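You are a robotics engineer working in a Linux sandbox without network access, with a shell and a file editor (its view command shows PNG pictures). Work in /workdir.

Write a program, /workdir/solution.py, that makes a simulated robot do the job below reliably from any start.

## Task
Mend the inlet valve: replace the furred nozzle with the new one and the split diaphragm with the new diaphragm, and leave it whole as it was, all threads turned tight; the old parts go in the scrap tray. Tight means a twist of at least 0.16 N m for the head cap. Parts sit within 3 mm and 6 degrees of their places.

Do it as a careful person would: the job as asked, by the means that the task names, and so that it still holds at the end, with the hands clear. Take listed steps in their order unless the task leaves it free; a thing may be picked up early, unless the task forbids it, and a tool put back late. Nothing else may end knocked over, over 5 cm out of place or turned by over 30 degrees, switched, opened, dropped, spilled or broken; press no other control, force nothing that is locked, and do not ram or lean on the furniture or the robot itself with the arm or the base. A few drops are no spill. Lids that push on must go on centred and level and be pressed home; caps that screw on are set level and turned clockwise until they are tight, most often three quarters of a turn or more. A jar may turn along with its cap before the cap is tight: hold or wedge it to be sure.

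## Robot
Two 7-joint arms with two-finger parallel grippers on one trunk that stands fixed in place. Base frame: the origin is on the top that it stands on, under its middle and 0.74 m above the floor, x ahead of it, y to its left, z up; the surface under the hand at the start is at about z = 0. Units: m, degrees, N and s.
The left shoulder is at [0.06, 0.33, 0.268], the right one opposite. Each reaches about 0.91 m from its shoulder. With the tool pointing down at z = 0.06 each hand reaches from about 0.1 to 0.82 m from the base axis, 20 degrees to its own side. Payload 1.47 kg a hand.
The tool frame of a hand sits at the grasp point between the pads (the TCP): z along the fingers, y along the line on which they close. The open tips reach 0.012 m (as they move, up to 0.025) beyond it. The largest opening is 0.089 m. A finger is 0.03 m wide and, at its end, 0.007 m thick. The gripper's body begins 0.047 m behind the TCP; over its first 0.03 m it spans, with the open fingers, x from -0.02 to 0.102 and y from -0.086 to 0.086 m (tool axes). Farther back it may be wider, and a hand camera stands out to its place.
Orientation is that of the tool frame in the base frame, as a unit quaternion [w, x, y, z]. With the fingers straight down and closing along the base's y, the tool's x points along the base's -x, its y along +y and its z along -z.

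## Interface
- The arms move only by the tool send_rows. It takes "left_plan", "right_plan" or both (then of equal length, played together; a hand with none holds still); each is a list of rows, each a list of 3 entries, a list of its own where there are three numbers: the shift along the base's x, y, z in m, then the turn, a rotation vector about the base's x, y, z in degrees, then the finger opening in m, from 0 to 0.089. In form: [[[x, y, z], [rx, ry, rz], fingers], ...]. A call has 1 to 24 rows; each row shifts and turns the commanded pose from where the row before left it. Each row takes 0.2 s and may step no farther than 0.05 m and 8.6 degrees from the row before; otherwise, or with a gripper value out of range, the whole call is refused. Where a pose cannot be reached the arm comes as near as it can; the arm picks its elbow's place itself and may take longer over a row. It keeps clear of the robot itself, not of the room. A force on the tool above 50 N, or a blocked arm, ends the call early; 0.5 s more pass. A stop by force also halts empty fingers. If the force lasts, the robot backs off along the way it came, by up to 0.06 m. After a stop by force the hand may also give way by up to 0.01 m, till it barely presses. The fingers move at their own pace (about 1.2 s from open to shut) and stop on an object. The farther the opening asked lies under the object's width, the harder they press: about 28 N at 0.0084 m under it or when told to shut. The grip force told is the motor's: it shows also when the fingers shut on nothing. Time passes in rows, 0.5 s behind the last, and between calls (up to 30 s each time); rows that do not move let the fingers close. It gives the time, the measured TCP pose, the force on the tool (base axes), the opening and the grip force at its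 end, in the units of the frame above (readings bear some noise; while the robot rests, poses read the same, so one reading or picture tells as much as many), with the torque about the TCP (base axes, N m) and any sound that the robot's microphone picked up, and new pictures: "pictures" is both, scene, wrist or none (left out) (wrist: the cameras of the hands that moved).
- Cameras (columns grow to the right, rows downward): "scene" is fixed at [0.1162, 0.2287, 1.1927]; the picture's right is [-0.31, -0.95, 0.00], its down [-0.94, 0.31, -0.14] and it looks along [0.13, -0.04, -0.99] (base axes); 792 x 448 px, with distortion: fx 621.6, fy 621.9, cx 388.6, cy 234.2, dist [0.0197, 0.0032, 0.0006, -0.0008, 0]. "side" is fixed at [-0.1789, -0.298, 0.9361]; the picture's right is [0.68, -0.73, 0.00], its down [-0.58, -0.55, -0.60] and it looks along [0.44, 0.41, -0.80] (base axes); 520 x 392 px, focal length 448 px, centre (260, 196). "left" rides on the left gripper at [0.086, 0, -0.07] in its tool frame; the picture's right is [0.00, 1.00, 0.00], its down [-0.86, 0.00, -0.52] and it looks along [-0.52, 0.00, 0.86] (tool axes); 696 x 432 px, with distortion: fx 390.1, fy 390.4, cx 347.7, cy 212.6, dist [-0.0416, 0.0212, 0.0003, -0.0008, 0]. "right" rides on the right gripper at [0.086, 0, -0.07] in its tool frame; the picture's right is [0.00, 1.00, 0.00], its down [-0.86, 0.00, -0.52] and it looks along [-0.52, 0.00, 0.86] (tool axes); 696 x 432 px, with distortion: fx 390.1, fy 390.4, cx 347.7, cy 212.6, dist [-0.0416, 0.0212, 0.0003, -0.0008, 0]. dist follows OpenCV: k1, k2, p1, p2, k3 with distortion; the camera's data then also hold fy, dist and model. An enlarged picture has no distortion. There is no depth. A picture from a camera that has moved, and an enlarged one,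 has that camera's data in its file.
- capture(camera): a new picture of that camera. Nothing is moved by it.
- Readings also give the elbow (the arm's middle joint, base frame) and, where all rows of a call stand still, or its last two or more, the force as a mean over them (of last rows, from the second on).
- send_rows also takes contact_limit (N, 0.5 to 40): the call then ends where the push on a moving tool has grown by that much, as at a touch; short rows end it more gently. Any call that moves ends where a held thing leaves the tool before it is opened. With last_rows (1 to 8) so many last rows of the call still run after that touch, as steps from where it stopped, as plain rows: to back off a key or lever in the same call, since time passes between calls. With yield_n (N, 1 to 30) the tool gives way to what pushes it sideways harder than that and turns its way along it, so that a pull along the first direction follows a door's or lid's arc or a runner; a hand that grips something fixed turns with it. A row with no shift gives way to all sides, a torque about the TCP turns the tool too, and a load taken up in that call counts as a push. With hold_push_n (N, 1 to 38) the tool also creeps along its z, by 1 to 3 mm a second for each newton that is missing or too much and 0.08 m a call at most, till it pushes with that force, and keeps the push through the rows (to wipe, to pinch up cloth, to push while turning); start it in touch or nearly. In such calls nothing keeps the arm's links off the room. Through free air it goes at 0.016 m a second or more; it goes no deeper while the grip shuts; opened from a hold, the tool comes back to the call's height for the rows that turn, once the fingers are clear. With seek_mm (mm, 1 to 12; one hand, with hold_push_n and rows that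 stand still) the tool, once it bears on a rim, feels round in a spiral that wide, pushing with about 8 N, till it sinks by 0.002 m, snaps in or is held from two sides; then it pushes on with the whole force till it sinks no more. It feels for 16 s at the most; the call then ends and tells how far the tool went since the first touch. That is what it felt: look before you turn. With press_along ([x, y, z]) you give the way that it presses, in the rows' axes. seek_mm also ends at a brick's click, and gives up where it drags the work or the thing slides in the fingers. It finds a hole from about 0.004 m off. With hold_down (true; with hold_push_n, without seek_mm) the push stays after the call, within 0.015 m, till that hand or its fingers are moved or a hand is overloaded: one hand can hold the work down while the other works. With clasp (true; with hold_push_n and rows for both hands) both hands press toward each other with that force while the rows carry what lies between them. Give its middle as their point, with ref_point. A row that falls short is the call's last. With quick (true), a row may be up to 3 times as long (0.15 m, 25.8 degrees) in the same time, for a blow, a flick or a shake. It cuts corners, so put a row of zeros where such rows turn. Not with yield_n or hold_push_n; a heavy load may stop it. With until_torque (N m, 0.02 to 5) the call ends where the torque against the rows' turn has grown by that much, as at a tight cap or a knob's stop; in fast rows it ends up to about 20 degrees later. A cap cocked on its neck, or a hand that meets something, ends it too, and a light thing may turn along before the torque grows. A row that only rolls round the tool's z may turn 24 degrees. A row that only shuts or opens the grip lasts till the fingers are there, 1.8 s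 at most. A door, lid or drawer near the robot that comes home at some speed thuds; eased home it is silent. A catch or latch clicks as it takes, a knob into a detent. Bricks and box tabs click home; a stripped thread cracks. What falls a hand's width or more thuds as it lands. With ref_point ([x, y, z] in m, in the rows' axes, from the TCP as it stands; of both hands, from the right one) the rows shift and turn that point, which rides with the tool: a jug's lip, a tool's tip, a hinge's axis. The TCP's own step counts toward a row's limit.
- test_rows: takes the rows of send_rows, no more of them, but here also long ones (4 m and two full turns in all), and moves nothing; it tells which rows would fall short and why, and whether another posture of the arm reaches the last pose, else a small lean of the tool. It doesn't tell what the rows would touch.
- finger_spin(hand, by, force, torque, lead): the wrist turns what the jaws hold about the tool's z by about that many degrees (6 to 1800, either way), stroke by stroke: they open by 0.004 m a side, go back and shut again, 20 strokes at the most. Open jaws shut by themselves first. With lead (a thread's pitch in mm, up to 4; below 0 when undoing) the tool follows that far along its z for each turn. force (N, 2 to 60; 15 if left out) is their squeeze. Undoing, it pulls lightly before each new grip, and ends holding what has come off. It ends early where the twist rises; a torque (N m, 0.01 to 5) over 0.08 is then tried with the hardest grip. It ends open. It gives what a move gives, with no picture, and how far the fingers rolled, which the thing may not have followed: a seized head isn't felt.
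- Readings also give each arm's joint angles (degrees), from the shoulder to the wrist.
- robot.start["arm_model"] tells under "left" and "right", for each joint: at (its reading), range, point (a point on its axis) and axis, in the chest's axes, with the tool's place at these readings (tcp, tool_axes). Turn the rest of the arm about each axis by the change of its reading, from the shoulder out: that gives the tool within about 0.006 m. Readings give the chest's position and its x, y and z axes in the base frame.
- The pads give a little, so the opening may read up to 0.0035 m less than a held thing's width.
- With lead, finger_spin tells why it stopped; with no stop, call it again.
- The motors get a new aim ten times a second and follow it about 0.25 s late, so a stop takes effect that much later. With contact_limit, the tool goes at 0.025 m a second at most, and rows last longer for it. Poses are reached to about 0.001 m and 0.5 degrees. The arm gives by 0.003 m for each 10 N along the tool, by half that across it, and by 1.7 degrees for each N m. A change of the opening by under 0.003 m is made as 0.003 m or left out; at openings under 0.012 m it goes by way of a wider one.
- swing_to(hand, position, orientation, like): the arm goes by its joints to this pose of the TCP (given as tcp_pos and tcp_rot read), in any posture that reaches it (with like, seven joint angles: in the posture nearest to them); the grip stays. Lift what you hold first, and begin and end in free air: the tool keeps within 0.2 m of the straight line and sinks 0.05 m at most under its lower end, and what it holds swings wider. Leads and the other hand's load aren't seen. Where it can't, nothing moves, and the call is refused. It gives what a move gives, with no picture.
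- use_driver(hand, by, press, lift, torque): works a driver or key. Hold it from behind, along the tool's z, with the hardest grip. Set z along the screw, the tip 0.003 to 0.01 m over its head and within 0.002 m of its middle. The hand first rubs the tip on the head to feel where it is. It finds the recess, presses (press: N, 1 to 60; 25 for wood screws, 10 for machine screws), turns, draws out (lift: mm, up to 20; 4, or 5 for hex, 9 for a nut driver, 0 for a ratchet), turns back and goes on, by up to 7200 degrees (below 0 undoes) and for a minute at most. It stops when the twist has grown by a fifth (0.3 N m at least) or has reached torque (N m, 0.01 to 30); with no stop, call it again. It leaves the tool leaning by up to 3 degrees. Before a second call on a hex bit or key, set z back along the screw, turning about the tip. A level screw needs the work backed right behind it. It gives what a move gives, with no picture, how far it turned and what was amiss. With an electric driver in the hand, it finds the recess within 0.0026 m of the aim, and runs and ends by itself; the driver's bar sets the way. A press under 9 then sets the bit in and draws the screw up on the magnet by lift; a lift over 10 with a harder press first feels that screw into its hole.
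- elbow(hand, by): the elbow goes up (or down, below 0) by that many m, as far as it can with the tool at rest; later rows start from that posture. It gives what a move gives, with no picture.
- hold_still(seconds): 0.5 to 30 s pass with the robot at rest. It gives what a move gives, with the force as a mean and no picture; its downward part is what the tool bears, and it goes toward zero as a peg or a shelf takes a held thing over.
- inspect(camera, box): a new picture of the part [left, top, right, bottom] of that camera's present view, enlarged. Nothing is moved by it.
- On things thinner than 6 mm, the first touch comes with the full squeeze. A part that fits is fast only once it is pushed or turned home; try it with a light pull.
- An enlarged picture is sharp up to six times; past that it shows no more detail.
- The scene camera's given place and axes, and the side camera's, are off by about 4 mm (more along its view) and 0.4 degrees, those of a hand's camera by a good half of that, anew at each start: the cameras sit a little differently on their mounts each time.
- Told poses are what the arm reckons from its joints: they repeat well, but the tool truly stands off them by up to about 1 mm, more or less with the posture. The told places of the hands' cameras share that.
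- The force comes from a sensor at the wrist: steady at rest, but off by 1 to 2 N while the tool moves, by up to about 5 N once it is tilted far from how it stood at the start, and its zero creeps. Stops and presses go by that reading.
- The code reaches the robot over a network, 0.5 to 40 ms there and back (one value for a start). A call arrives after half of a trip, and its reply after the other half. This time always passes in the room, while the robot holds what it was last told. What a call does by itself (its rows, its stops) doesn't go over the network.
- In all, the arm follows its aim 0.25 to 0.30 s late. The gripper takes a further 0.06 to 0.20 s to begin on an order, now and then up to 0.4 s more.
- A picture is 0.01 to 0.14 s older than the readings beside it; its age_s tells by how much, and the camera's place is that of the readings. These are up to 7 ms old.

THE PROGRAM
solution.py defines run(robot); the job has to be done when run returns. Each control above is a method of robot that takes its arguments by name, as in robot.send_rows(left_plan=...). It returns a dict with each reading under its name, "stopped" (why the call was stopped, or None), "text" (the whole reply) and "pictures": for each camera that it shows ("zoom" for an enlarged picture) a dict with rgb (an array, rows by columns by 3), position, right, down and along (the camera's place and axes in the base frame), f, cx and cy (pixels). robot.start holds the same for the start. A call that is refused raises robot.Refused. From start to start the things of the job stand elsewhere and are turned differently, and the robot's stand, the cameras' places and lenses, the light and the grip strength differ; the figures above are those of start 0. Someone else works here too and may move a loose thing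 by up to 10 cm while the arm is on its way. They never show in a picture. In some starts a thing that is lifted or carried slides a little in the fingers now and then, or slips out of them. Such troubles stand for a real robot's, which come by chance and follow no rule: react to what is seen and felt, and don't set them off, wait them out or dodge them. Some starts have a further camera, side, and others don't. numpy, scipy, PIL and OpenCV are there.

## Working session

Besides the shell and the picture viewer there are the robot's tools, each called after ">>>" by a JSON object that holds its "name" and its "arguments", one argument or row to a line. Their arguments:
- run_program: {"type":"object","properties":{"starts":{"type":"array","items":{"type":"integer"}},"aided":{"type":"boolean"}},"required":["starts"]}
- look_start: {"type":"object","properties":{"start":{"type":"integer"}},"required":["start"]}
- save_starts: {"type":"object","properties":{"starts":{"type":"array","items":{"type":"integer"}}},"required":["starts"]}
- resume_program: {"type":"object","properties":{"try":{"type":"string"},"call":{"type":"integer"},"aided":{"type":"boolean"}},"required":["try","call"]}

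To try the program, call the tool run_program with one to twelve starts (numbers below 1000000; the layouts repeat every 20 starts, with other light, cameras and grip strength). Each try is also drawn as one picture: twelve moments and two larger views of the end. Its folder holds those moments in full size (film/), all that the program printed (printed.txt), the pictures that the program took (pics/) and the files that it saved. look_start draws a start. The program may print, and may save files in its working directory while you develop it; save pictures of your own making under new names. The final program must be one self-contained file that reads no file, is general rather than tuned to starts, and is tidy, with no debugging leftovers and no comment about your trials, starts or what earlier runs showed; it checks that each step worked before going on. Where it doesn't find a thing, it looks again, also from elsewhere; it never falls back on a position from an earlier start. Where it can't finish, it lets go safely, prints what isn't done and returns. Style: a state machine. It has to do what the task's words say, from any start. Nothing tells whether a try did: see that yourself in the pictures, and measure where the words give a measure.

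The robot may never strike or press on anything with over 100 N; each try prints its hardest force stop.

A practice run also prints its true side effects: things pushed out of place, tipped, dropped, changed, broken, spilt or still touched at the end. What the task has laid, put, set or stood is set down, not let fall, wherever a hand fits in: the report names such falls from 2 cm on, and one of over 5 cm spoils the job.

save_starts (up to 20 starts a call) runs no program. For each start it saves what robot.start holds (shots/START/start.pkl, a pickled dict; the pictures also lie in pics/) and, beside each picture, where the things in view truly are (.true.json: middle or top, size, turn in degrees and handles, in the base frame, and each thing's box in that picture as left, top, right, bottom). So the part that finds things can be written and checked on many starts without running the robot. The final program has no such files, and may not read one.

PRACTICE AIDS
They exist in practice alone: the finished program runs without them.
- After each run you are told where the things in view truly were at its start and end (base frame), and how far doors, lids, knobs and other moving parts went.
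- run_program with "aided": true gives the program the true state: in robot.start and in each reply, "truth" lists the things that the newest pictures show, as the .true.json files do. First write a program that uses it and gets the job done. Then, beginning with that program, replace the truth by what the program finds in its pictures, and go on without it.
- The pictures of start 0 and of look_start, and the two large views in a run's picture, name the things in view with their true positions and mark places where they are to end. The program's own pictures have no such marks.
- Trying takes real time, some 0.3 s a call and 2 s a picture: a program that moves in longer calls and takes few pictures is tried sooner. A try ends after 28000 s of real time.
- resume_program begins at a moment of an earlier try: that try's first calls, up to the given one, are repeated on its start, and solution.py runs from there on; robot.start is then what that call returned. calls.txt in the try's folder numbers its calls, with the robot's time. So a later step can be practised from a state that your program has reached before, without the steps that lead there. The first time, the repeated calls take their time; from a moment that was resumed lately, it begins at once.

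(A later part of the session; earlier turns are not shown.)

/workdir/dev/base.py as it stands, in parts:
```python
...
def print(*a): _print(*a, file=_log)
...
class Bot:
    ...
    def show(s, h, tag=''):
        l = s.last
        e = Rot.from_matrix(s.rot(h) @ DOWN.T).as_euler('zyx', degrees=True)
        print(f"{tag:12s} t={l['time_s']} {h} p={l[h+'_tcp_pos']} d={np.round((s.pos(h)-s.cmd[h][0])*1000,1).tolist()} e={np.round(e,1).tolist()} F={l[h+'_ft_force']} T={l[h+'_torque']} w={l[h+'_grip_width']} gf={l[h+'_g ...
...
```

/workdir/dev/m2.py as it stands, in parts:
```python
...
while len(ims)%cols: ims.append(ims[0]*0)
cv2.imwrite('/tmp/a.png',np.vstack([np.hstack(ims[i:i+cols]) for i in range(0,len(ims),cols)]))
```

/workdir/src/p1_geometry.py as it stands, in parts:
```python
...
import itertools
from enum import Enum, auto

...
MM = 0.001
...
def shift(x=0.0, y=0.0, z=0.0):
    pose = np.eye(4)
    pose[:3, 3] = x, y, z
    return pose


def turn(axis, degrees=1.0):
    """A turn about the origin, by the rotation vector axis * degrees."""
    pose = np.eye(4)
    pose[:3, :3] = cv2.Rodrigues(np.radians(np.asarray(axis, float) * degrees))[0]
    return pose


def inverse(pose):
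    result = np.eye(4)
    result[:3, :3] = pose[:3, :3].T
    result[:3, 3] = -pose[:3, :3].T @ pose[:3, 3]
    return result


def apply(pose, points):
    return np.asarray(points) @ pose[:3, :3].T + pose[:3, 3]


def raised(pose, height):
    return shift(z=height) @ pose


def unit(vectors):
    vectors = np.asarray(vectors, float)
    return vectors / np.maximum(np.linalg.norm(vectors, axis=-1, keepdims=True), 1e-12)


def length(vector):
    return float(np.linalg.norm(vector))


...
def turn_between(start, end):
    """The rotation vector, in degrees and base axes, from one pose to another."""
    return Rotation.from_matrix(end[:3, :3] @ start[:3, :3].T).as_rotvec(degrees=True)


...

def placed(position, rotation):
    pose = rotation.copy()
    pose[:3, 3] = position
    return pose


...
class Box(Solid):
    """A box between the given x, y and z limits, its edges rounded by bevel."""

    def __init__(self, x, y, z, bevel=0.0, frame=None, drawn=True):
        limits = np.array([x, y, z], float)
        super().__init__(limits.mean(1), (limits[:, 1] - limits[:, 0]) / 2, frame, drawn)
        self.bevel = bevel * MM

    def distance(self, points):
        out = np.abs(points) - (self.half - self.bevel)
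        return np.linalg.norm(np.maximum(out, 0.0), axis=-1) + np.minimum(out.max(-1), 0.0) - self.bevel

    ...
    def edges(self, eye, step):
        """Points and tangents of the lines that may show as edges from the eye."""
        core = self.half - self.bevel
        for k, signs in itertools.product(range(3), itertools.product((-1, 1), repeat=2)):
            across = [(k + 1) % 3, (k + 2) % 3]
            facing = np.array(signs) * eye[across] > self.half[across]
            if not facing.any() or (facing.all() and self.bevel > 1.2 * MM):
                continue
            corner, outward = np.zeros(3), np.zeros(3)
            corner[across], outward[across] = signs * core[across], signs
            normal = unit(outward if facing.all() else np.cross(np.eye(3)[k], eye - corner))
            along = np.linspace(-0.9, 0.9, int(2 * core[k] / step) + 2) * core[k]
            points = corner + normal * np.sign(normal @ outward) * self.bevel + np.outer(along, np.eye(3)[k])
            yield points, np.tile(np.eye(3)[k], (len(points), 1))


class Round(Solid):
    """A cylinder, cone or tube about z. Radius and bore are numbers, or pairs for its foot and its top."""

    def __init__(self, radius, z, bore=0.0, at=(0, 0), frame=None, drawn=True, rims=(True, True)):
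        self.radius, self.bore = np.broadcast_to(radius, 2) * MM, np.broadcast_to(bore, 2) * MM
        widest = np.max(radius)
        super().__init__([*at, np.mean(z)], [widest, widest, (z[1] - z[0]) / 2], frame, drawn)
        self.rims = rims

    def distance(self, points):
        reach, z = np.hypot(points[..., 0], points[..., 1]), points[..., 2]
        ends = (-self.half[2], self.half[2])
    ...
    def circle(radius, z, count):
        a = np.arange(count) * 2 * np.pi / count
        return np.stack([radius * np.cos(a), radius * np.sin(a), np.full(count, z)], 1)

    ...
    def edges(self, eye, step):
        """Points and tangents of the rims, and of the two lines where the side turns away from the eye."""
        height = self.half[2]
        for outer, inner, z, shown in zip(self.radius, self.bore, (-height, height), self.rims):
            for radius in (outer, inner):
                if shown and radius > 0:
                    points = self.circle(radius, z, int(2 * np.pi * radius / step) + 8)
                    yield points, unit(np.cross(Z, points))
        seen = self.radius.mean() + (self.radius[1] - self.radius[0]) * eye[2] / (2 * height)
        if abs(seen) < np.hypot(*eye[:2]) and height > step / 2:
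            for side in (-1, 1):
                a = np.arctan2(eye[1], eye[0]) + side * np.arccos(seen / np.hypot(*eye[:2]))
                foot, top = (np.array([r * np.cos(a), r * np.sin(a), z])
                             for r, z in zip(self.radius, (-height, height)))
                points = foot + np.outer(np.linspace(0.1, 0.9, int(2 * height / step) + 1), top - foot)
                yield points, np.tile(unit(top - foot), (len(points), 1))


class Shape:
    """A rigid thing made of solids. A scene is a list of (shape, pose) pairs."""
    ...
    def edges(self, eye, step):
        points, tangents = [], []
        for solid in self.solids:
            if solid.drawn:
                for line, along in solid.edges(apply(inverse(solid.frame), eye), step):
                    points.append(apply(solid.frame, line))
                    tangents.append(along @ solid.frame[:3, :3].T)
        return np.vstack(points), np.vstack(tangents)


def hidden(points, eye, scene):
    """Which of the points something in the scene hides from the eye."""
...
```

```bash
cd /workdir; cat > src/p3_vision.py <<'E'


# --------------------------------------------------------------------------------------------- vision

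class View:
    """A picture and the pose of the camera that took it. screen is what of the robot stands in the way."""

    def __init__(self, picture, correction=None, screen=()):
        self.rgb, self.screen = picture["rgb"], list(screen)
        self.told = np.eye(4)
        self.told[:3] = np.column_stack([picture[key] for key in ("right", "down", "along", "position")])
        self.pose = self.told if correction is None else self.told @ correction
        self.eye = self.pose[:3, 3]
        self.focal = np.array([picture["f"], picture.get("fy", picture["f"])], float)
        self.centre = np.array([picture["cx"], picture["cy"]], float)
        self.dist = np.array(picture.get("dist", np.zeros(5)), float)
        self.size = np.array(self.rgb.shape[1::-1])

    def project(self, points):
        local = apply(inverse(self.pose), points)
        x, y = (local[..., k] / np.maximum(local[..., 2], MM) for k in (0, 1))
        k1, k2, p1, p2, k3 = self.dist
        r2 = np.minimum(x * x + y * y, 1.5)
        scale = 1 + r2 * (k1 + r2 * (k2 + r2 * k3)) + np.clip(2 * p1 * y + 2 * p2 * x, -0.1, 0.1)
        return np.stack([x * scale + p2 * r2, y * scale + p1 * r2], -1) * self.focal + self.centre

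    def on_level(self, pixels, height):
        """Where the rays through the pixels meet the level plane at that height."""
        lens = np.array([[self.focal[0], 0, self.centre[0]], [0, self.focal[1], self.centre[1]], Z])
        flat = cv2.undistortPoints(np.asarray(pixels, float).reshape(-1, 1, 2), lens, self.dist)[:, 0]
        rays = np.column_stack([flat, np.ones(len(flat))]) @ self.pose[:3, :3].T
        return self.eye + rays * ((height - self.eye[2]) / np.minimum(rays[:, 2:], -0.02))

    def scale(self, point):
        """Pixels to the metre at a point."""
        return self.focal[0] / max((point - self.eye) @ self.pose[:3, 2], 0.03)

    def frames(self, points):
        pixels = self.project(points)
        return ((pixels > 3) & (pixels < self.size - 4)).all(-1)

    def shows(self, points, scene=()):
        seen = self.frames(points)
        seen[seen] = ~hidden(points[seen], self.eye, self.screen + list(scene))
        return seen

    @cached_property
    def edge_map(self):
        """Thin edges: for each pixel its strength, 0 to 1, times the cosine and sine of twice its direction."""
        tone = cv2.GaussianBlur(np.log(self.rgb.astype(np.float32) + 30), (0, 0), 1.1)
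        dx, dy = cv2.Sobel(tone, -1, 1, 0, scale=1 / 8), cv2.Sobel(tone, -1, 0, 1, scale=1 / 8)
        double = np.dstack([(dx * dx - dy * dy).mean(2), (2 * dx * dy).mean(2)])
        power = np.hypot(double[..., 0], double[..., 1])
        across = np.arctan2(double[..., 1], double[..., 0]) / 2
        step = np.dstack([np.cos(across), np.sin(across)])
        grid = np.dstack(np.meshgrid(*(np.arange(n, dtype=np.float32) for n in self.size)))
        ridge = (power >= sample(power, grid + step)) & (power > sample(power, grid - step))
        return double * (ridge / (power + FAINT_EDGE ** 2))[..., None]


def sample(image, pixels):
    """The image's values at an array of pixels with two or three dimensions."""
    grid = np.asarray(pixels, np.float32)
    if grid.ndim == 2:
        return sample(image, grid[:, None])[:, 0]
    return cv2.remap(image, grid, None, cv2.INTER_LINEAR)


class Trace:
    """The visible edges of a shape in one view, and how they move there along six freedoms."""

    def __init__(self, view, shape, pose, scene, freedoms):
        self.view = view
        middle = apply(pose, shape.middle)
        self.window = max(1.0, 0.15 * MM * view.scale(middle))
        step = max(4 / view.scale(middle), length(shape.size) / 90)
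        points, tangents = shape.edges(apply(inverse(pose), view.eye), step)
        points, tangents = apply(pose, points), tangents @ pose[:3, :3].T
        own = ~hidden(points, view.eye, [(shape, pose)])
        seen = own & view.shows(points, scene)
        self.count, self.share = int(seen.sum()), seen.sum() / max(own.sum(), 1)
        points, tangents = points[seen], tangents[seen]
        self.pixels = view.project(points)
        along = unit(view.project(points + 0.1 * MM * tangents) - self.pixels)
        self.normals = np.column_stack([-along[:, 1], along[:, 0]])
        self.double = np.column_stack([2 * self.normals[:, 0] ** 2 - 1, 2 * self.normals.prod(1)])
        self.motion = np.stack([(view.project(apply(freedoms(0.01 * step), points)) - self.pixels) * 100
                                for step in np.eye(6)], -1)
        self.slope = np.einsum("ni,nik->nk", self.normals, self.motion)

    def agreement(self, edge_map, pixels):
        """How strong an edge of the right direction lies at each of an (edge point, place) array of pixels."""
        found = sample(edge_map, pixels)
        along = np.einsum("nmi,ni->nm", found, self.double)
        return np.maximum(2 * along - np.hypot(found[..., 0], found[..., 1]), 0.0)

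    def profile(self, reach):
        offsets = np.arange(-np.ceil(reach), np.ceil(reach) + 1)
        pixels = self.pixels[:, None] + offsets[:, None] * self.normals[:, None]
        return offsets, self.agreement(self.view.edge_map, pixels)


class Fit:
    """Fits a shape to the edges in some views, starting from a rough pose.

    slack is how far that pose may be off: three shifts in mm and three turns in degrees, along the axes
    of the given frame. Afterwards pose is the result, share the part of the shape's edges that could be
    seen, and support the part of those that the pictures show.
    """

    def __init__(self, shape, pose, views, slack, scene=(), frame=None):
        self.shape, self.views, self.scene = shape, views, list(scene)
        self.pose, self.slack, self.offset = pose, np.array(slack, float), np.zeros(6)
        self.axes = np.eye(3) if frame is None else frame[:3, :3]
        self.share = self.support = 0.0
        window = self.search()
        for window in (window, window / 2, 1.0):
            self.refine(window)
        self.judge()

    def freedoms(self, step):
        middle, step = apply(self.pose, self.shape.middle), step * self.slack
        return shift(*(middle + self.axes @ step[:3] * MM)) @ turn(self.axes @ step[3:]) @ shift(*-middle)

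    def traces(self):
        traces = [Trace(view, self.shape, self.pose, self.scene, self.freedoms) for view in self.views]
        return [trace for trace in traces if trace.count >= 8]

    def move(self, step):
        self.pose = self.freedoms(step) @ self.pose
        self.offset = self.offset + step

    def search(self):
        """Tries a grid of poses on blurred edges and takes the best. Gives the grid's step in pixels."""
        traces = self.traces()
        if not traces:
            return 1.0
        slope = np.vstack([trace.slope for trace in traces])
        _, travel, directions = np.linalg.svd(slope / np.sqrt(len(slope)), full_matrices=False)
        step = 1.5
        while np.prod(2 * np.round(travel / step) + 1) > 2500:
            step *= 1.15
        ticks = [np.arange(-n, n + 1) * step / max(t, step) for t, n in zip(travel, np.round(travel / step))]
        grid = np.stack(np.meshgrid(*ticks), -1).reshape(-1, 6) @ directions
        score = np.zeros(len(grid))
        for trace in traces:
            blurred = cv2.GaussianBlur(trace.view.edge_map, (0, 0), step)
            pixels = trace.pixels[:, None] + np.einsum("nik,mk->nmi", trace.motion, grid)
            score += np.minimum(trace.agreement(blurred, pixels), 0.4 / step).sum(0)
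        self.move(grid[np.argmax(score * np.exp(-0.06 * (grid ** 2).sum(1)))])
        return 1.5 * step

    def refine(self, widest):
        """Least squares, each edge point drawn to the edges in a window that narrows."""
        traces = self.traces()
        profiles = [trace.profile(3 * max(widest, trace.window) + 2) for trace in traces]
        step = np.zeros(6)
        for narrowing in np.geomspace(1.0, 0.5, 8):
            matrix, pull = 4 * np.eye(6), -4 * self.offset
            for trace, (offsets, strength) in zip(traces, profiles):
                window = max(widest * narrowing, trace.window)
                near = strength * np.exp(-0.5 * ((offsets - (trace.slope @ step)[:, None]) / window) ** 2)
                mass = near.sum(1) + 1e-9
                weight = mass / (mass + 0.3) * min(1.0, 120 / trace.count) / window ** 2
                matrix += trace.slope.T @ (trace.slope * weight[:, None])
                pull += trace.slope.T @ (weight * (near @ offsets) / mass)
            step = np.linalg.solve(matrix, pull)
        self.move(step)

    def judge(self):
        traces = self.traces()
        if traces:
            found = [trace.profile(1.5 * trace.window)[1].sum(1) > 0.3 for trace in traces]
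            self.support = float(np.concatenate(found).mean())
            self.share = float(max(trace.share for trace in traces))
E
sed -i 's/^from enum import Enum, auto/from enum import Enum, auto\nfrom functools import cached_property, lru_cache/' src/p1_geometry.py
cat > src/p2_models.py <<'E'


# --------------------------------------------------------------------------------------------- models
# The valve's frame lies on the table under the cap's axis, with the float towards -y.
# A loose part's frame lies at its foot, with z along its axis.

FAINT_EDGE = 0.012

FORK = Shape(
    Box((-8, 8), (-68, -52), (79, 170)),
    Box((-9.5, -4.5), (-68, -52), (170, 184), bevel=0.8),
    Box((4.5, 9.5), (-68, -52), (170, 184), bevel=0.8),
    Box((-9, 9), (-72, -48), (163, 173), drawn=False))
BODY = Shape(
    Round(19, (90, 110), drawn=False),
    Round(20.5, (110, 122), rims=(False, True)),
    Round(12, (122, 125), bore=7.75))
BASE = Shape(
    Box((-45, 45), (-216, 49), (0, 6)),
    Round(21, (6, 8), rims=(False, True)),
    Round(19, (8, 24), drawn=False),
    Round(11, (24, 90), rims=(False, False)),
    Box((-5, 5), (0, 37), (55, 108), drawn=False),
    Box((-4, 4), (-52, 0), (79, 99), drawn=False),
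    Round(8, (6, 105), at=(0, -155), rims=(False, False)),
    Box((-21, 21), (-190, -121), (105, 110)))
NOZZLE = Shape(
    Round(6, (0, 12), rims=(True, False)),
    Round(8, (12, 23)),
    Round((8, 4), (23, 27), bore=1.5, rims=(False, True)))
RING = Shape(
    Round(19.5, (0, 19), bore=12.5),
    Round(19.5, (19, 22), bore=(16.5, 18), rims=(False, True)))
DIAPHRAGM = Shape(
    Round(16, (0, 3)),
    Round(6, (3, 13)))
CAP = Shape(
    Round(24.5, (0, 41)),
    Round(10, (41, 49)),
    Round(3, (49, 59)))
PIN = Shape(
    Round(6.5, (0, 15)),
    Round(2.5, (15, 37), rims=(True, False)),
    Round((2.5, 1.25), (37, 42), rims=(False, True)))
FLOAT_ARM = Shape(
    Box((-27, 27), (-202, -112), (0, 55), bevel=10),
    Box((-3.5, 3.5), (-165, 6), (63, 73), bevel=0.5),
    Box((-4, 4), (-68, -52), (60, 74), bevel=0.5),
    Box((-3.5, 3.5), (-162, -148), (55, 63), drawn=False))
TRAY = Shape(
    Box((-75, 75), (-55, 55), (0, 4), drawn=False),
    Box((-75, 75), (-55, -52), (0, 30)),
    Box((-75, 75), (52, 55), (0, 30)),
    Box((-75, -72), (-55, 55), (0, 30)),
    Box((72, 75), (-55, 55), (0, 30)))
BLOCK = Shape(Box((-55, 55), (-30, 30), (0, 18)))


def fingertip(opening):
    """How far the fingertips reach beyond the TCP."""
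    return np.interp(opening / MM, (0, 13, 20, 30, 40, 55, 70, 89),
                     (23.8, 25.0, 24.8, 24.6, 23.8, 21.7, 18.3, 12.0)) * MM


def fingers(opening):
    """The pads, their backing plates and the ribs behind these."""
    gap, tip = opening / 2 / MM, fingertip(opening) / MM
    return [solid for side in (-1, 1) for solid in (
        Box((-15, 15), (side * gap, side * (gap + 2)), (tip - 39, tip - 1)),
        Box((-16, 16), (side * (gap + 2), side * (gap + 7)), (tip - 40, tip)),
        Box((-10, 10), (side * (gap + 7), side * (gap + 13)), (tip - 40, tip - 11), drawn=False))]
E
cat > dev/lib.py <<'E'
import sys, json, glob, pickle, time, os
import numpy as np, cv2
src=''.join(open(f).read() for f in sorted(glob.glob('/workdir/src/p[1-9]*.py')))
exec(compile(src,'solution','exec'),globals())
np.set_printoptions(precision=2,suppress=True,linewidth=170)
def pic(f):
    c=json.load(open(f[:-4]+'.json')); c['rgb']=cv2.imread(f)[:,:,::-1].copy(); return c
def load(run,n):
    return pic(glob.glob(f'/workdir/runs/{run}*/pics/{n:03d}_*.png')[0])
def draw(view,scene,sc=1.0,gamma=1.0,occ=None):
    im=(255*(view.rgb[:,:,::-1]/255.)**gamma).astype(np.uint8)
    im=cv2.resize(im,None,fx=sc,fy=sc,interpolation=cv2.INTER_CUBIC)
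    for shape,pose in scene:
        m=apply(pose,shape.middle)
        try: p,_=shape.edges(apply(inverse(pose),view.eye),max(5/sc/view.scale(m),0.0002))
        except ValueError: continue
        p=apply(pose,p); ok=view.shows(p,scene if occ is None else occ)
        for u,v in (view.project(p[ok])+0.5)*sc-0.5:
            cv2.circle(im,(int(u*16),int(v*16)),10,(0,255,0),-1,cv2.LINE_AA,4)
    return im
def mont(ims,cols,f='/tmp/a.png'):
    h=max(i.shape[0] for i in ims); w=max(i.shape[1] for i in ims)
    ims=[cv2.copyMakeBorder(i,0,h-i.shape[0],0,w-i.shape[1],0) for i in ims]
    while len(ims)%cols: ims.append(ims[0]*0)
    cv2.imwrite(f,np.vstack([np.hstack(ims[i:i+cols]) for i in range(0,len(ims),cols)]))
def rel(a,b):
    return np.r_[(b[:3,3]-a[:3,3])*1000,turn_between(a,b)]
def survey_dir(n): return f'/workdir/runs/{"011" if n<10 else "012"}_start{n}'
def truth(n):
    T={}
    for f in glob.glob(f'/workdir/shots/{n}/pics/*.true.json'):
        for t in json.load(open(f))['things']:
            if 'centre' in t or t['name'] not in T: T[t['name']]=t
    return T
E
cat > dev/t1.py <<'E'
exec(open('/workdir/dev/lib.py').read())
from scipy.spatial.transform import Rotation
# told mount
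for n in range(0,20,4):
    s=pickle.load(open(f'shots/{n}/start.pkl','rb'))
    for h in ('left','right'):
        q=s[h+'_tcp_rot']; T=np.eye(4); T[:3,:3]=Rotation.from_quat([*q[1:],q[0]]).as_matrix(); T[:3,3]=s[h+'_tcp_pos']
        M=inverse(T)@View(s['pictures'][h]).told
        print(n,h,M[:3,3]*1000,Rotation.from_matrix(M[:3,:3]).as_euler('zyx',degrees=True))
E
python3 dev/t1.py
```

```text
0 left [ 85.6    0.47 -70.1 ] [ 90.11 -31.08  -0.02]
0 right [ 85.4    0.26 -70.8 ] [ 90.01 -31.08  -0.01]
4 left [ 86.1   -0.03 -70.3 ] [ 89.97 -31.05   0.01]
4 right [ 86.06   0.51 -70.77] [ 89.96 -30.97   0.02]
8 left [ 85.5   0.6 -70.1] [ 89.91 -31.24  -0.04]
8 right [ 85.1   0.3 -71. ] [ 89.9  -31.21  -0.06]
12 left [ 86.     0.21 -70.1 ] [ 90.15 -31.08   0.22]
12 right [ 85.7   0.4 -70.8] [ 90.06 -31.14   0.1 ]
16 left [ 86.1   0.6 -70.2] [ 90.07 -31.25   0.03]
16 right [ 85.64   0.53 -70.73] [ 89.94 -31.29  -0.1 ]
```

```bash
cd /workdir; cat > dev/t2.py <<'E'
exec(open('/workdir/dev/lib.py').read())
DOWN=np.diag([-1.,1,-1,1])
def station(hh,az,r,z,lean):
    sg = 1 if hh=='left' else -1
    return shift(0.06,0.33*sg,z)@turn(Z,-sg*az)@shift(r)@turn(Y,-lean)@turn(Z,180)@DOWN
S={'left':[(0,0.38,0.38,25),(50,0.38,0.38,25)],'right':[(0,0.38,0.38,25),(50,0.38,0.38,25),(0,.3,.3,0),(0,.3,.3,0)]}
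for h in S:
    out=[]
    for n in range(20):
        fs=sorted(glob.glob(f'{survey_dir(n)}/pics/*_{h}.png'))[1:]
        o=[]
        for f,s in zip(fs,S[h]):
            M=inverse(station(h,*s))@View(pic(f)).told
            o.append(np.r_[M[:3,3]*1000,Rotation.from_matrix(M[:3,:3]).as_euler('zyx',degrees=True)])
        out.append(o)
    out=np.array(out); print(h,'\n',out.mean(0),'\n',out.std(0))
E
python3 dev/t2.py; for n in 0 1 2 3; do grep -o 'd=\[[^]]*\]' runs/011_start$n/log.txt | tr '\n' ' '; echo; done
```

```text
left 
 [[ 85.38  -0.54 -70.32  89.97 -31.18  -0.01]
 [ 85.21  -0.21 -70.27  89.97 -31.13   0.07]] 
 [[0.31 0.44 0.27 0.12 0.12 0.13]
 [0.47 0.68 0.42 0.2  0.14 0.18]]
right 
 [[ 85.59   0.13 -70.78  90.08 -31.11  -0.  ]
 [ 85.83   0.12 -70.72  90.   -31.11  -0.12]
 [ 85.72  -0.06 -70.67  90.04 -31.14   0.09]
 [ 85.73  -0.05 -70.66  90.04 -31.14   0.09]] 
 [[0.52 0.57 0.29 0.18 0.13 0.12]
 [0.42 0.64 0.31 0.19 0.11 0.16]
 [0.58 0.61 0.29 0.18 0.12 0.13]
 [0.58 0.61 0.3  0.18 0.12 0.14]]
d=[-0.2, 0.4, -0.1] d=[-0.3, 0.2, 0.3] d=[0.1, -0.4, 0.1] d=[-0.5, 0.1, -0.4] d=[0.8, -0.5, 0.2] d=[-0.1, 0.0, -0.5] d=[-0.3, -0.1, 0.4] d=[0.9, 0.9, 0.2] 
d=[-0.7, 0.1, 0.3] d=[-0.2, 0.3, -0.4] d=[-0.1, 0.1, -0.4] d=[0.3, 0.6, -0.1] d=[-0.5, 0.7, 0.1] d=[-0.7, -0.2, -0.7] d=[0.4, -0.7, -0.0] d=[0.3, -0.2, 0.1] 
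d=[-0.3, 0.4, -0.4] d=[-0.3, -0.3, -0.5] d=[0.0, 0.3, -0.2] d=[-0.5, -0.1, -0.4] d=[0.2, -0.5, 0.9] d=[-0.1, 0.6, -0.4] d=[-0.4, -0.2, -0.4] d=[-0.3, 0.0, 0.3] 
d=[-0.1, 0.1, 0.2] d=[-0.8, -0.1, 0.0] d=[-0.4, 0.2, -0.1] d=[0.0, 0.3, -0.4] d=[0.1, -0.6, 0.2] d=[-0.2, 0.7, -0.1] d=[0.7, 0.1, 0.7] d=[0.5, -0.5, 0.1] 
```

```bash
cd /workdir; python3 - <<'E'
import re
s=open('src/p3_vision.py').read()
s=s.replace('''    def __init__(self, picture, correction=None, screen=()):
        self.rgb, self.screen = picture["rgb"], list(screen)
        self.told = np.eye(4)
        self.told[:3] = np.column_stack([picture[key] for key in ("right", "down", "along", "position")])
        self.pose = self.told if correction is None else self.told @ correction
''','''    def __init__(self, picture, pose=None, screen=()):
        self.rgb, self.screen = picture["rgb"], list(screen)
        told = np.column_stack([picture[key] for key in ("right", "down", "along", "position")])
        self.pose = np.vstack([told, [0, 0, 0, 1]]) if pose is None else pose
''')
open('src/p3_vision.py','w').write(s)
E
cat >> dev/lib.py <<'E'
NOM=shift(0.086,0,-0.070)@turn(Y,-31.13)@turn(Z,90)
E
cat > dev/t3.py <<'E'
exec(open('/workdir/dev/lib.py').read())
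print(NOM)
ims=[]
for n in (0,7):
    fs=sorted(glob.glob(f'{survey_dir(n)}/pics/*_right.png'))[1:]
    vs=[View(pic(f),NOM) for f in (fs[0],fs[2],fs[3])]
    for v,g in zip(vs,(0.0888,0.06,0.03)):
        sh=Shape(*fingers(g)); t=time.time()
        f=Fit(sh,np.eye(4),[v],(6,6,6,.5,.5,.5)); print(n,g,rel(np.eye(4),f.pose),f.support,f.share,time.time()-t)
        ims.append(draw(v,[(sh,f.pose)],2.5,0.5)[560:1080,100:1000])
mont([ims[i] for i in (0,3,1,4,2,5)],2)
E
python3 dev/t3.py
```

```text
[[ 0.   -0.86 -0.52  0.09]
 [ 1.    0.    0.    0.  ]
 [ 0.   -0.52  0.86 -0.07]
 [ 0.    0.    0.    1.  ]]
0 0.0888 [ 0.56 -1.02 -1.27  0.03  0.12 -0.06] 0.743801652892562 0.6280276816608996 0.29447054862976074
0 0.06 [ 0.48 -1.    0.04  0.04  0.1  -0.  ] 0.8430717863105175 0.846045197740113 0.37746286392211914
0 0.03 [ 0.49 -1.   -0.12  0.02  0.05 -0.03] 0.7767857142857143 0.935933147632312 0.41022443771362305
7 0.0888 [ 2.74 -2.96 -1.27 -0.1   0.11  0.13] 0.7947368421052632 0.657439446366782 0.2373366355895996
7 0.06 [ 2.61 -2.95  0.18 -0.05  0.11  0.1 ] 0.8311897106109325 0.8785310734463276 0.3303256034851074
7 0.03 [ 2.57 -2.95 -0.05 -0.01  0.04  0.12] 0.7947976878612717 0.9584487534626038 0.40018796920776367
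```

View /tmp/a.png

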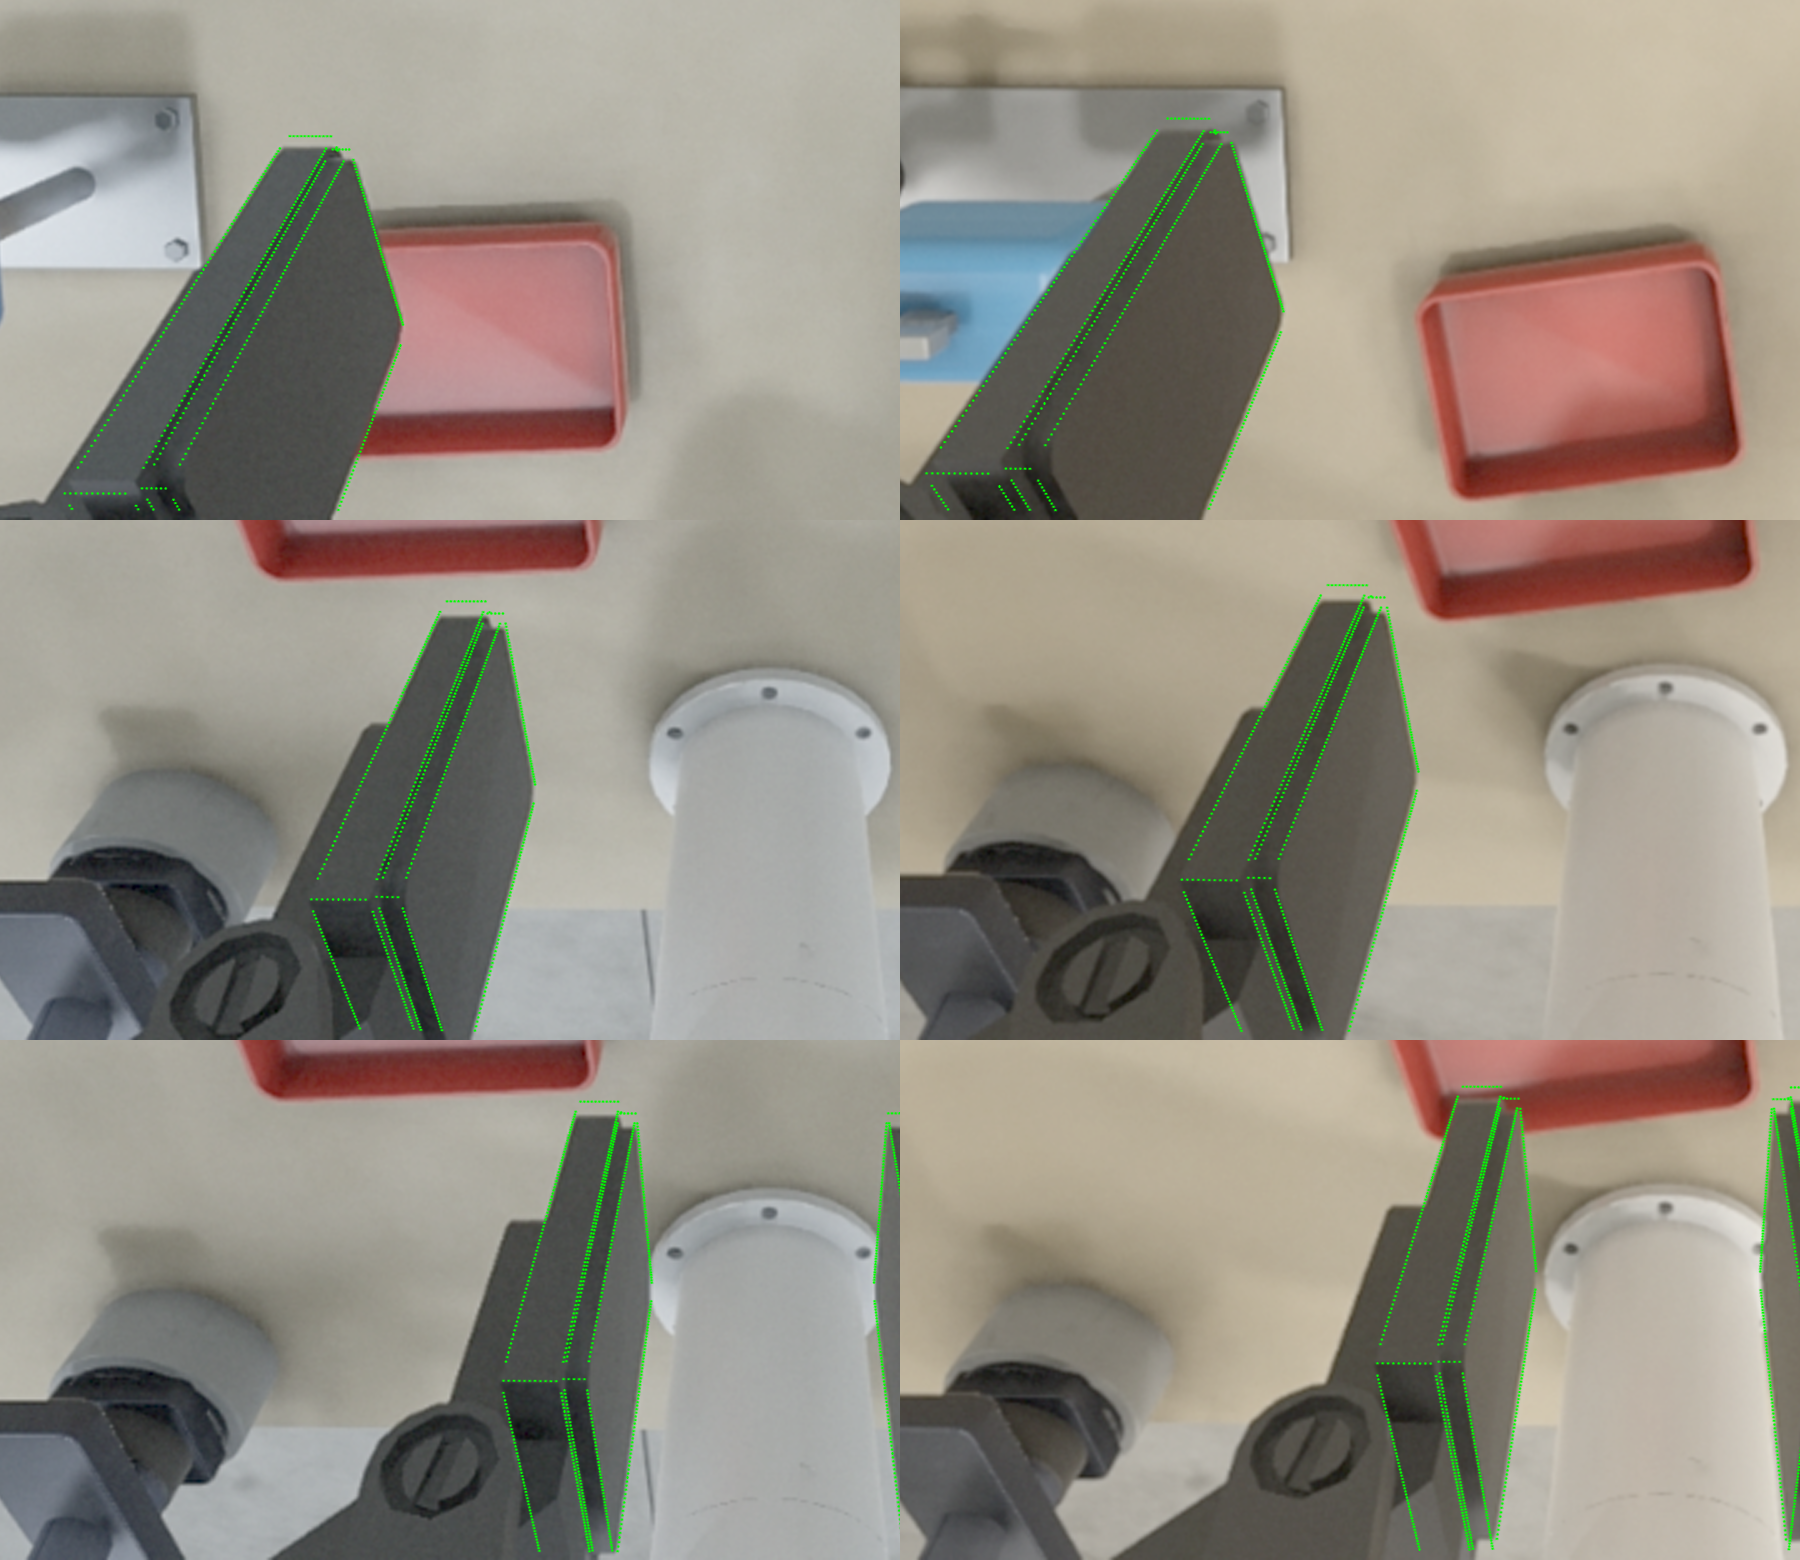

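```bash
cd /workdir; python3 - <<'E'
s=open('src/p1_geometry.py').read()
s=s.replace('''    """A box between the given x, y and z limits, its edges rounded by bevel."""

    def __init__(self, x, y, z, bevel=0.0, frame=None, drawn=True):''','''    """A box between the given limits, rounded by bevel. drawn names the axes along which it shows edges."""

    def __init__(self, x, y, z, bevel=0.0, frame=None, drawn="x y z"):''')
s=s.replace('''            if not facing.any() or (facing.all() and self.bevel > 1.2 * MM):''','''            if "xyz"[k] not in self.drawn or not facing.any() or (facing.all() and self.bevel > 1.2 * MM):''')
s=s.replace('''    """A cylinder, cone or tube about z. Radius and bore are numbers, or pairs for its foot and its top."""

    def __init__(self, radius, z, bore=0.0, at=(0, 0), frame=None, drawn=True, rims=(True, True)):''','''    """A cylinder, cone or tube about z. Radius and bore are numbers, or pairs for its foot and its top."""

    def __init__(self, radius, z, bore=0.0, at=(0, 0), frame=None, drawn="foot side top"):''')
s=s.replace('''        self.rims = rims
''','')
s=s.replace('''        for outer, inner, z, shown in zip(self.radius, self.bore, (-height, height), self.rims):
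            for radius in (outer, inner):
                if shown and radius > 0:''','''        for outer, inner, z, end in zip(self.radius, self.bore, (-height, height), ("foot", "top")):
            for radius in (outer, inner):
                if end in self.drawn and radius > 0:''')
s=s.replace('''        if abs(seen) < np.hypot(*eye[:2]) and height > step / 2:''','''        if "side" in self.drawn and abs(seen) < np.hypot(*eye[:2]) and height > step / 2:''')
s=s.replace('''        points, tangents = [], []
        for solid in self.solids:
            if solid.drawn:
                for line, along in solid.edges(apply(inverse(solid.frame), eye), step):
                    points.append(apply(solid.frame, line))
                    tangents.append(along @ solid.frame[:3, :3].T)
''','''        points, tangents = [np.empty((0, 3))], [np.empty((0, 3))]
        for solid in self.solids:
            for line, along in solid.edges(apply(inverse(solid.frame), eye), step):
                points.append(apply(solid.frame, line))
                tangents.append(along @ solid.frame[:3, :3].T)
''')
open('src/p1_geometry.py','w').write(s)
s=open('src/p2_models.py').read()
s=s.replace('drawn=False','drawn=""').replace('rims=(False, True)','drawn="side top"').replace('rims=(True, False)','drawn="foot side"').replace('rims=(False, False)','drawn="side"')
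s=s.replace('(tip - 39, tip - 1)),','(tip - 39, tip - 1), drawn="x z"),').replace('(tip - 40, tip)),','(tip - 40, tip), drawn="x z"),')
open('src/p2_models.py','w').write(s)
E
cat > dev/t3.py <<'E'
exec(open('/workdir/dev/lib.py').read())
out=[]
for n in range(20):
    fs=sorted(glob.glob(f'{survey_dir(n)}/pics/*_right.png')); fl=sorted(glob.glob(f'{survey_dir(n)}/pics/*_left.png'))
    o=[]
    for f,g in zip(fl+fs,(0.0888,)*6+(0.06,0.03)):
        f=Fit(Shape(*fingers(g)),np.eye(4),[View(pic(f),NOM)],(8,8,8,.4,.4,.4))
        o.append(np.r_[rel(np.eye(4),f.pose@shift(z=0.01))-[0,0,10,0,0,0],f.support])
    out.append(o)
out=np.array(out); np.save('/tmp/cal.npy',out)
print(out.mean(0)); print(out.std(0))
print((out[:,:3]-out[:,[1]]).std(0)); print((out[:,3:]-out[:,[4]]).std(0)); print(out[:,:,6].min(0))
E
python3 dev/t3.py
```

```text
[[ 0.64  0.07 -0.8   0.04 -0.02 -0.01  0.86]
 [ 0.68  0.08 -0.72  0.02 -0.05  0.01  0.83]
 [ 0.74  0.08 -0.71  0.04 -0.02  0.01  0.83]
 [-0.11 -0.3   1.21  0.02 -0.01  0.02  0.86]
 [-0.1  -0.3   1.21  0.01 -0.04  0.02  0.82]
 [ 0.06 -0.34  1.29 -0.07 -0.05 -0.01  0.84]
 [-0.13 -0.32  2.05  0.01  0.01  0.02  0.86]
 [-0.11 -0.32  1.97  0.02 -0.01  0.03  0.81]]
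[[1.88 1.45 2.3  0.08 0.05 0.07 0.02]
 [1.89 1.44 2.3  0.1  0.05 0.07 0.02]
 [1.86 1.44 2.27 0.08 0.06 0.08 0.02]
 [1.61 1.28 2.59 0.1  0.05 0.05 0.02]
 [1.61 1.28 2.65 0.08 0.05 0.06 0.02]
 [1.62 1.27 2.58 0.12 0.06 0.07 0.02]
 [1.59 1.26 2.43 0.06 0.02 0.05 0.02]
 [1.61 1.27 2.43 0.06 0.01 0.04 0.03]]
[[0.05 0.03 0.15 0.04 0.04 0.03 0.02]
 [0.   0.   0.   0.   0.   0.   0.  ]
 [0.06 0.03 0.07 0.05 0.03 0.02 0.02]]
[[0.05 0.02 0.28 0.04 0.06 0.02 0.02]
 [0.   0.   0.   0.   0.   0.   0.  ]
 [0.1  0.06 0.22 0.09 0.05 0.05 0.03]
 [0.05 0.03 0.32 0.05 0.05 0.02 0.03]
 [0.05 0.03 0.33 0.04 0.05 0.03 0.03]]
[0.82 0.79 0.8  0.83 0.77 0.8  0.81 0.73]
```

```bash
cd /workdir; cat >> dev/lib.py <<'E'
TOLD={'left':shift(0.0857,0.0003,-0.0702)@turn(Y,-31.13)@turn(Z,90),'right':shift(0.0857,0.0003,-0.0707)@turn(Y,-31.13)@turn(Z,90)}
_m={}
def mount(n,h):
    if (n,h) not in _m:
        fs=sorted(glob.glob(f'{survey_dir(n)}/pics/*_{h}.png'))[:3]
        f=Fit(Shape(*fingers(0.0888)),np.eye(4),[View(pic(x),NOM) for x in fs],(8,8,8,.3,.3,.3))
        _m[n,h]=inverse(f.pose)@NOM
    return _m[n,h]
def cview(p,n,h,g=None):
    tcp=View(p).pose@inverse(TOLD[h])
    v=View(p,tcp@mount(n,h),[] if g is None else [(Shape(*fingers(g)),tcp)]); v.tcp=tcp
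    return v
E
cat > dev/t4.py <<'E'
exec(open('/workdir/dev/lib.py').read())
V=shift(0.33,0.175)
sc=[(BASE,V),(FORK,V),(BODY,V),(CAP,raised(V,.112)),(FLOAT_ARM,raised(V,.110)),(PIN,V@shift(-.024,-.06,.177)@turn(Y,90))]
ims=[draw(cview(load('003',k),0,'right'),sc,1.35) for k in (52,55,60,68,53,61)]
mont(ims,2)
E
python3 dev/t4.py
```

```text
(no output)
```

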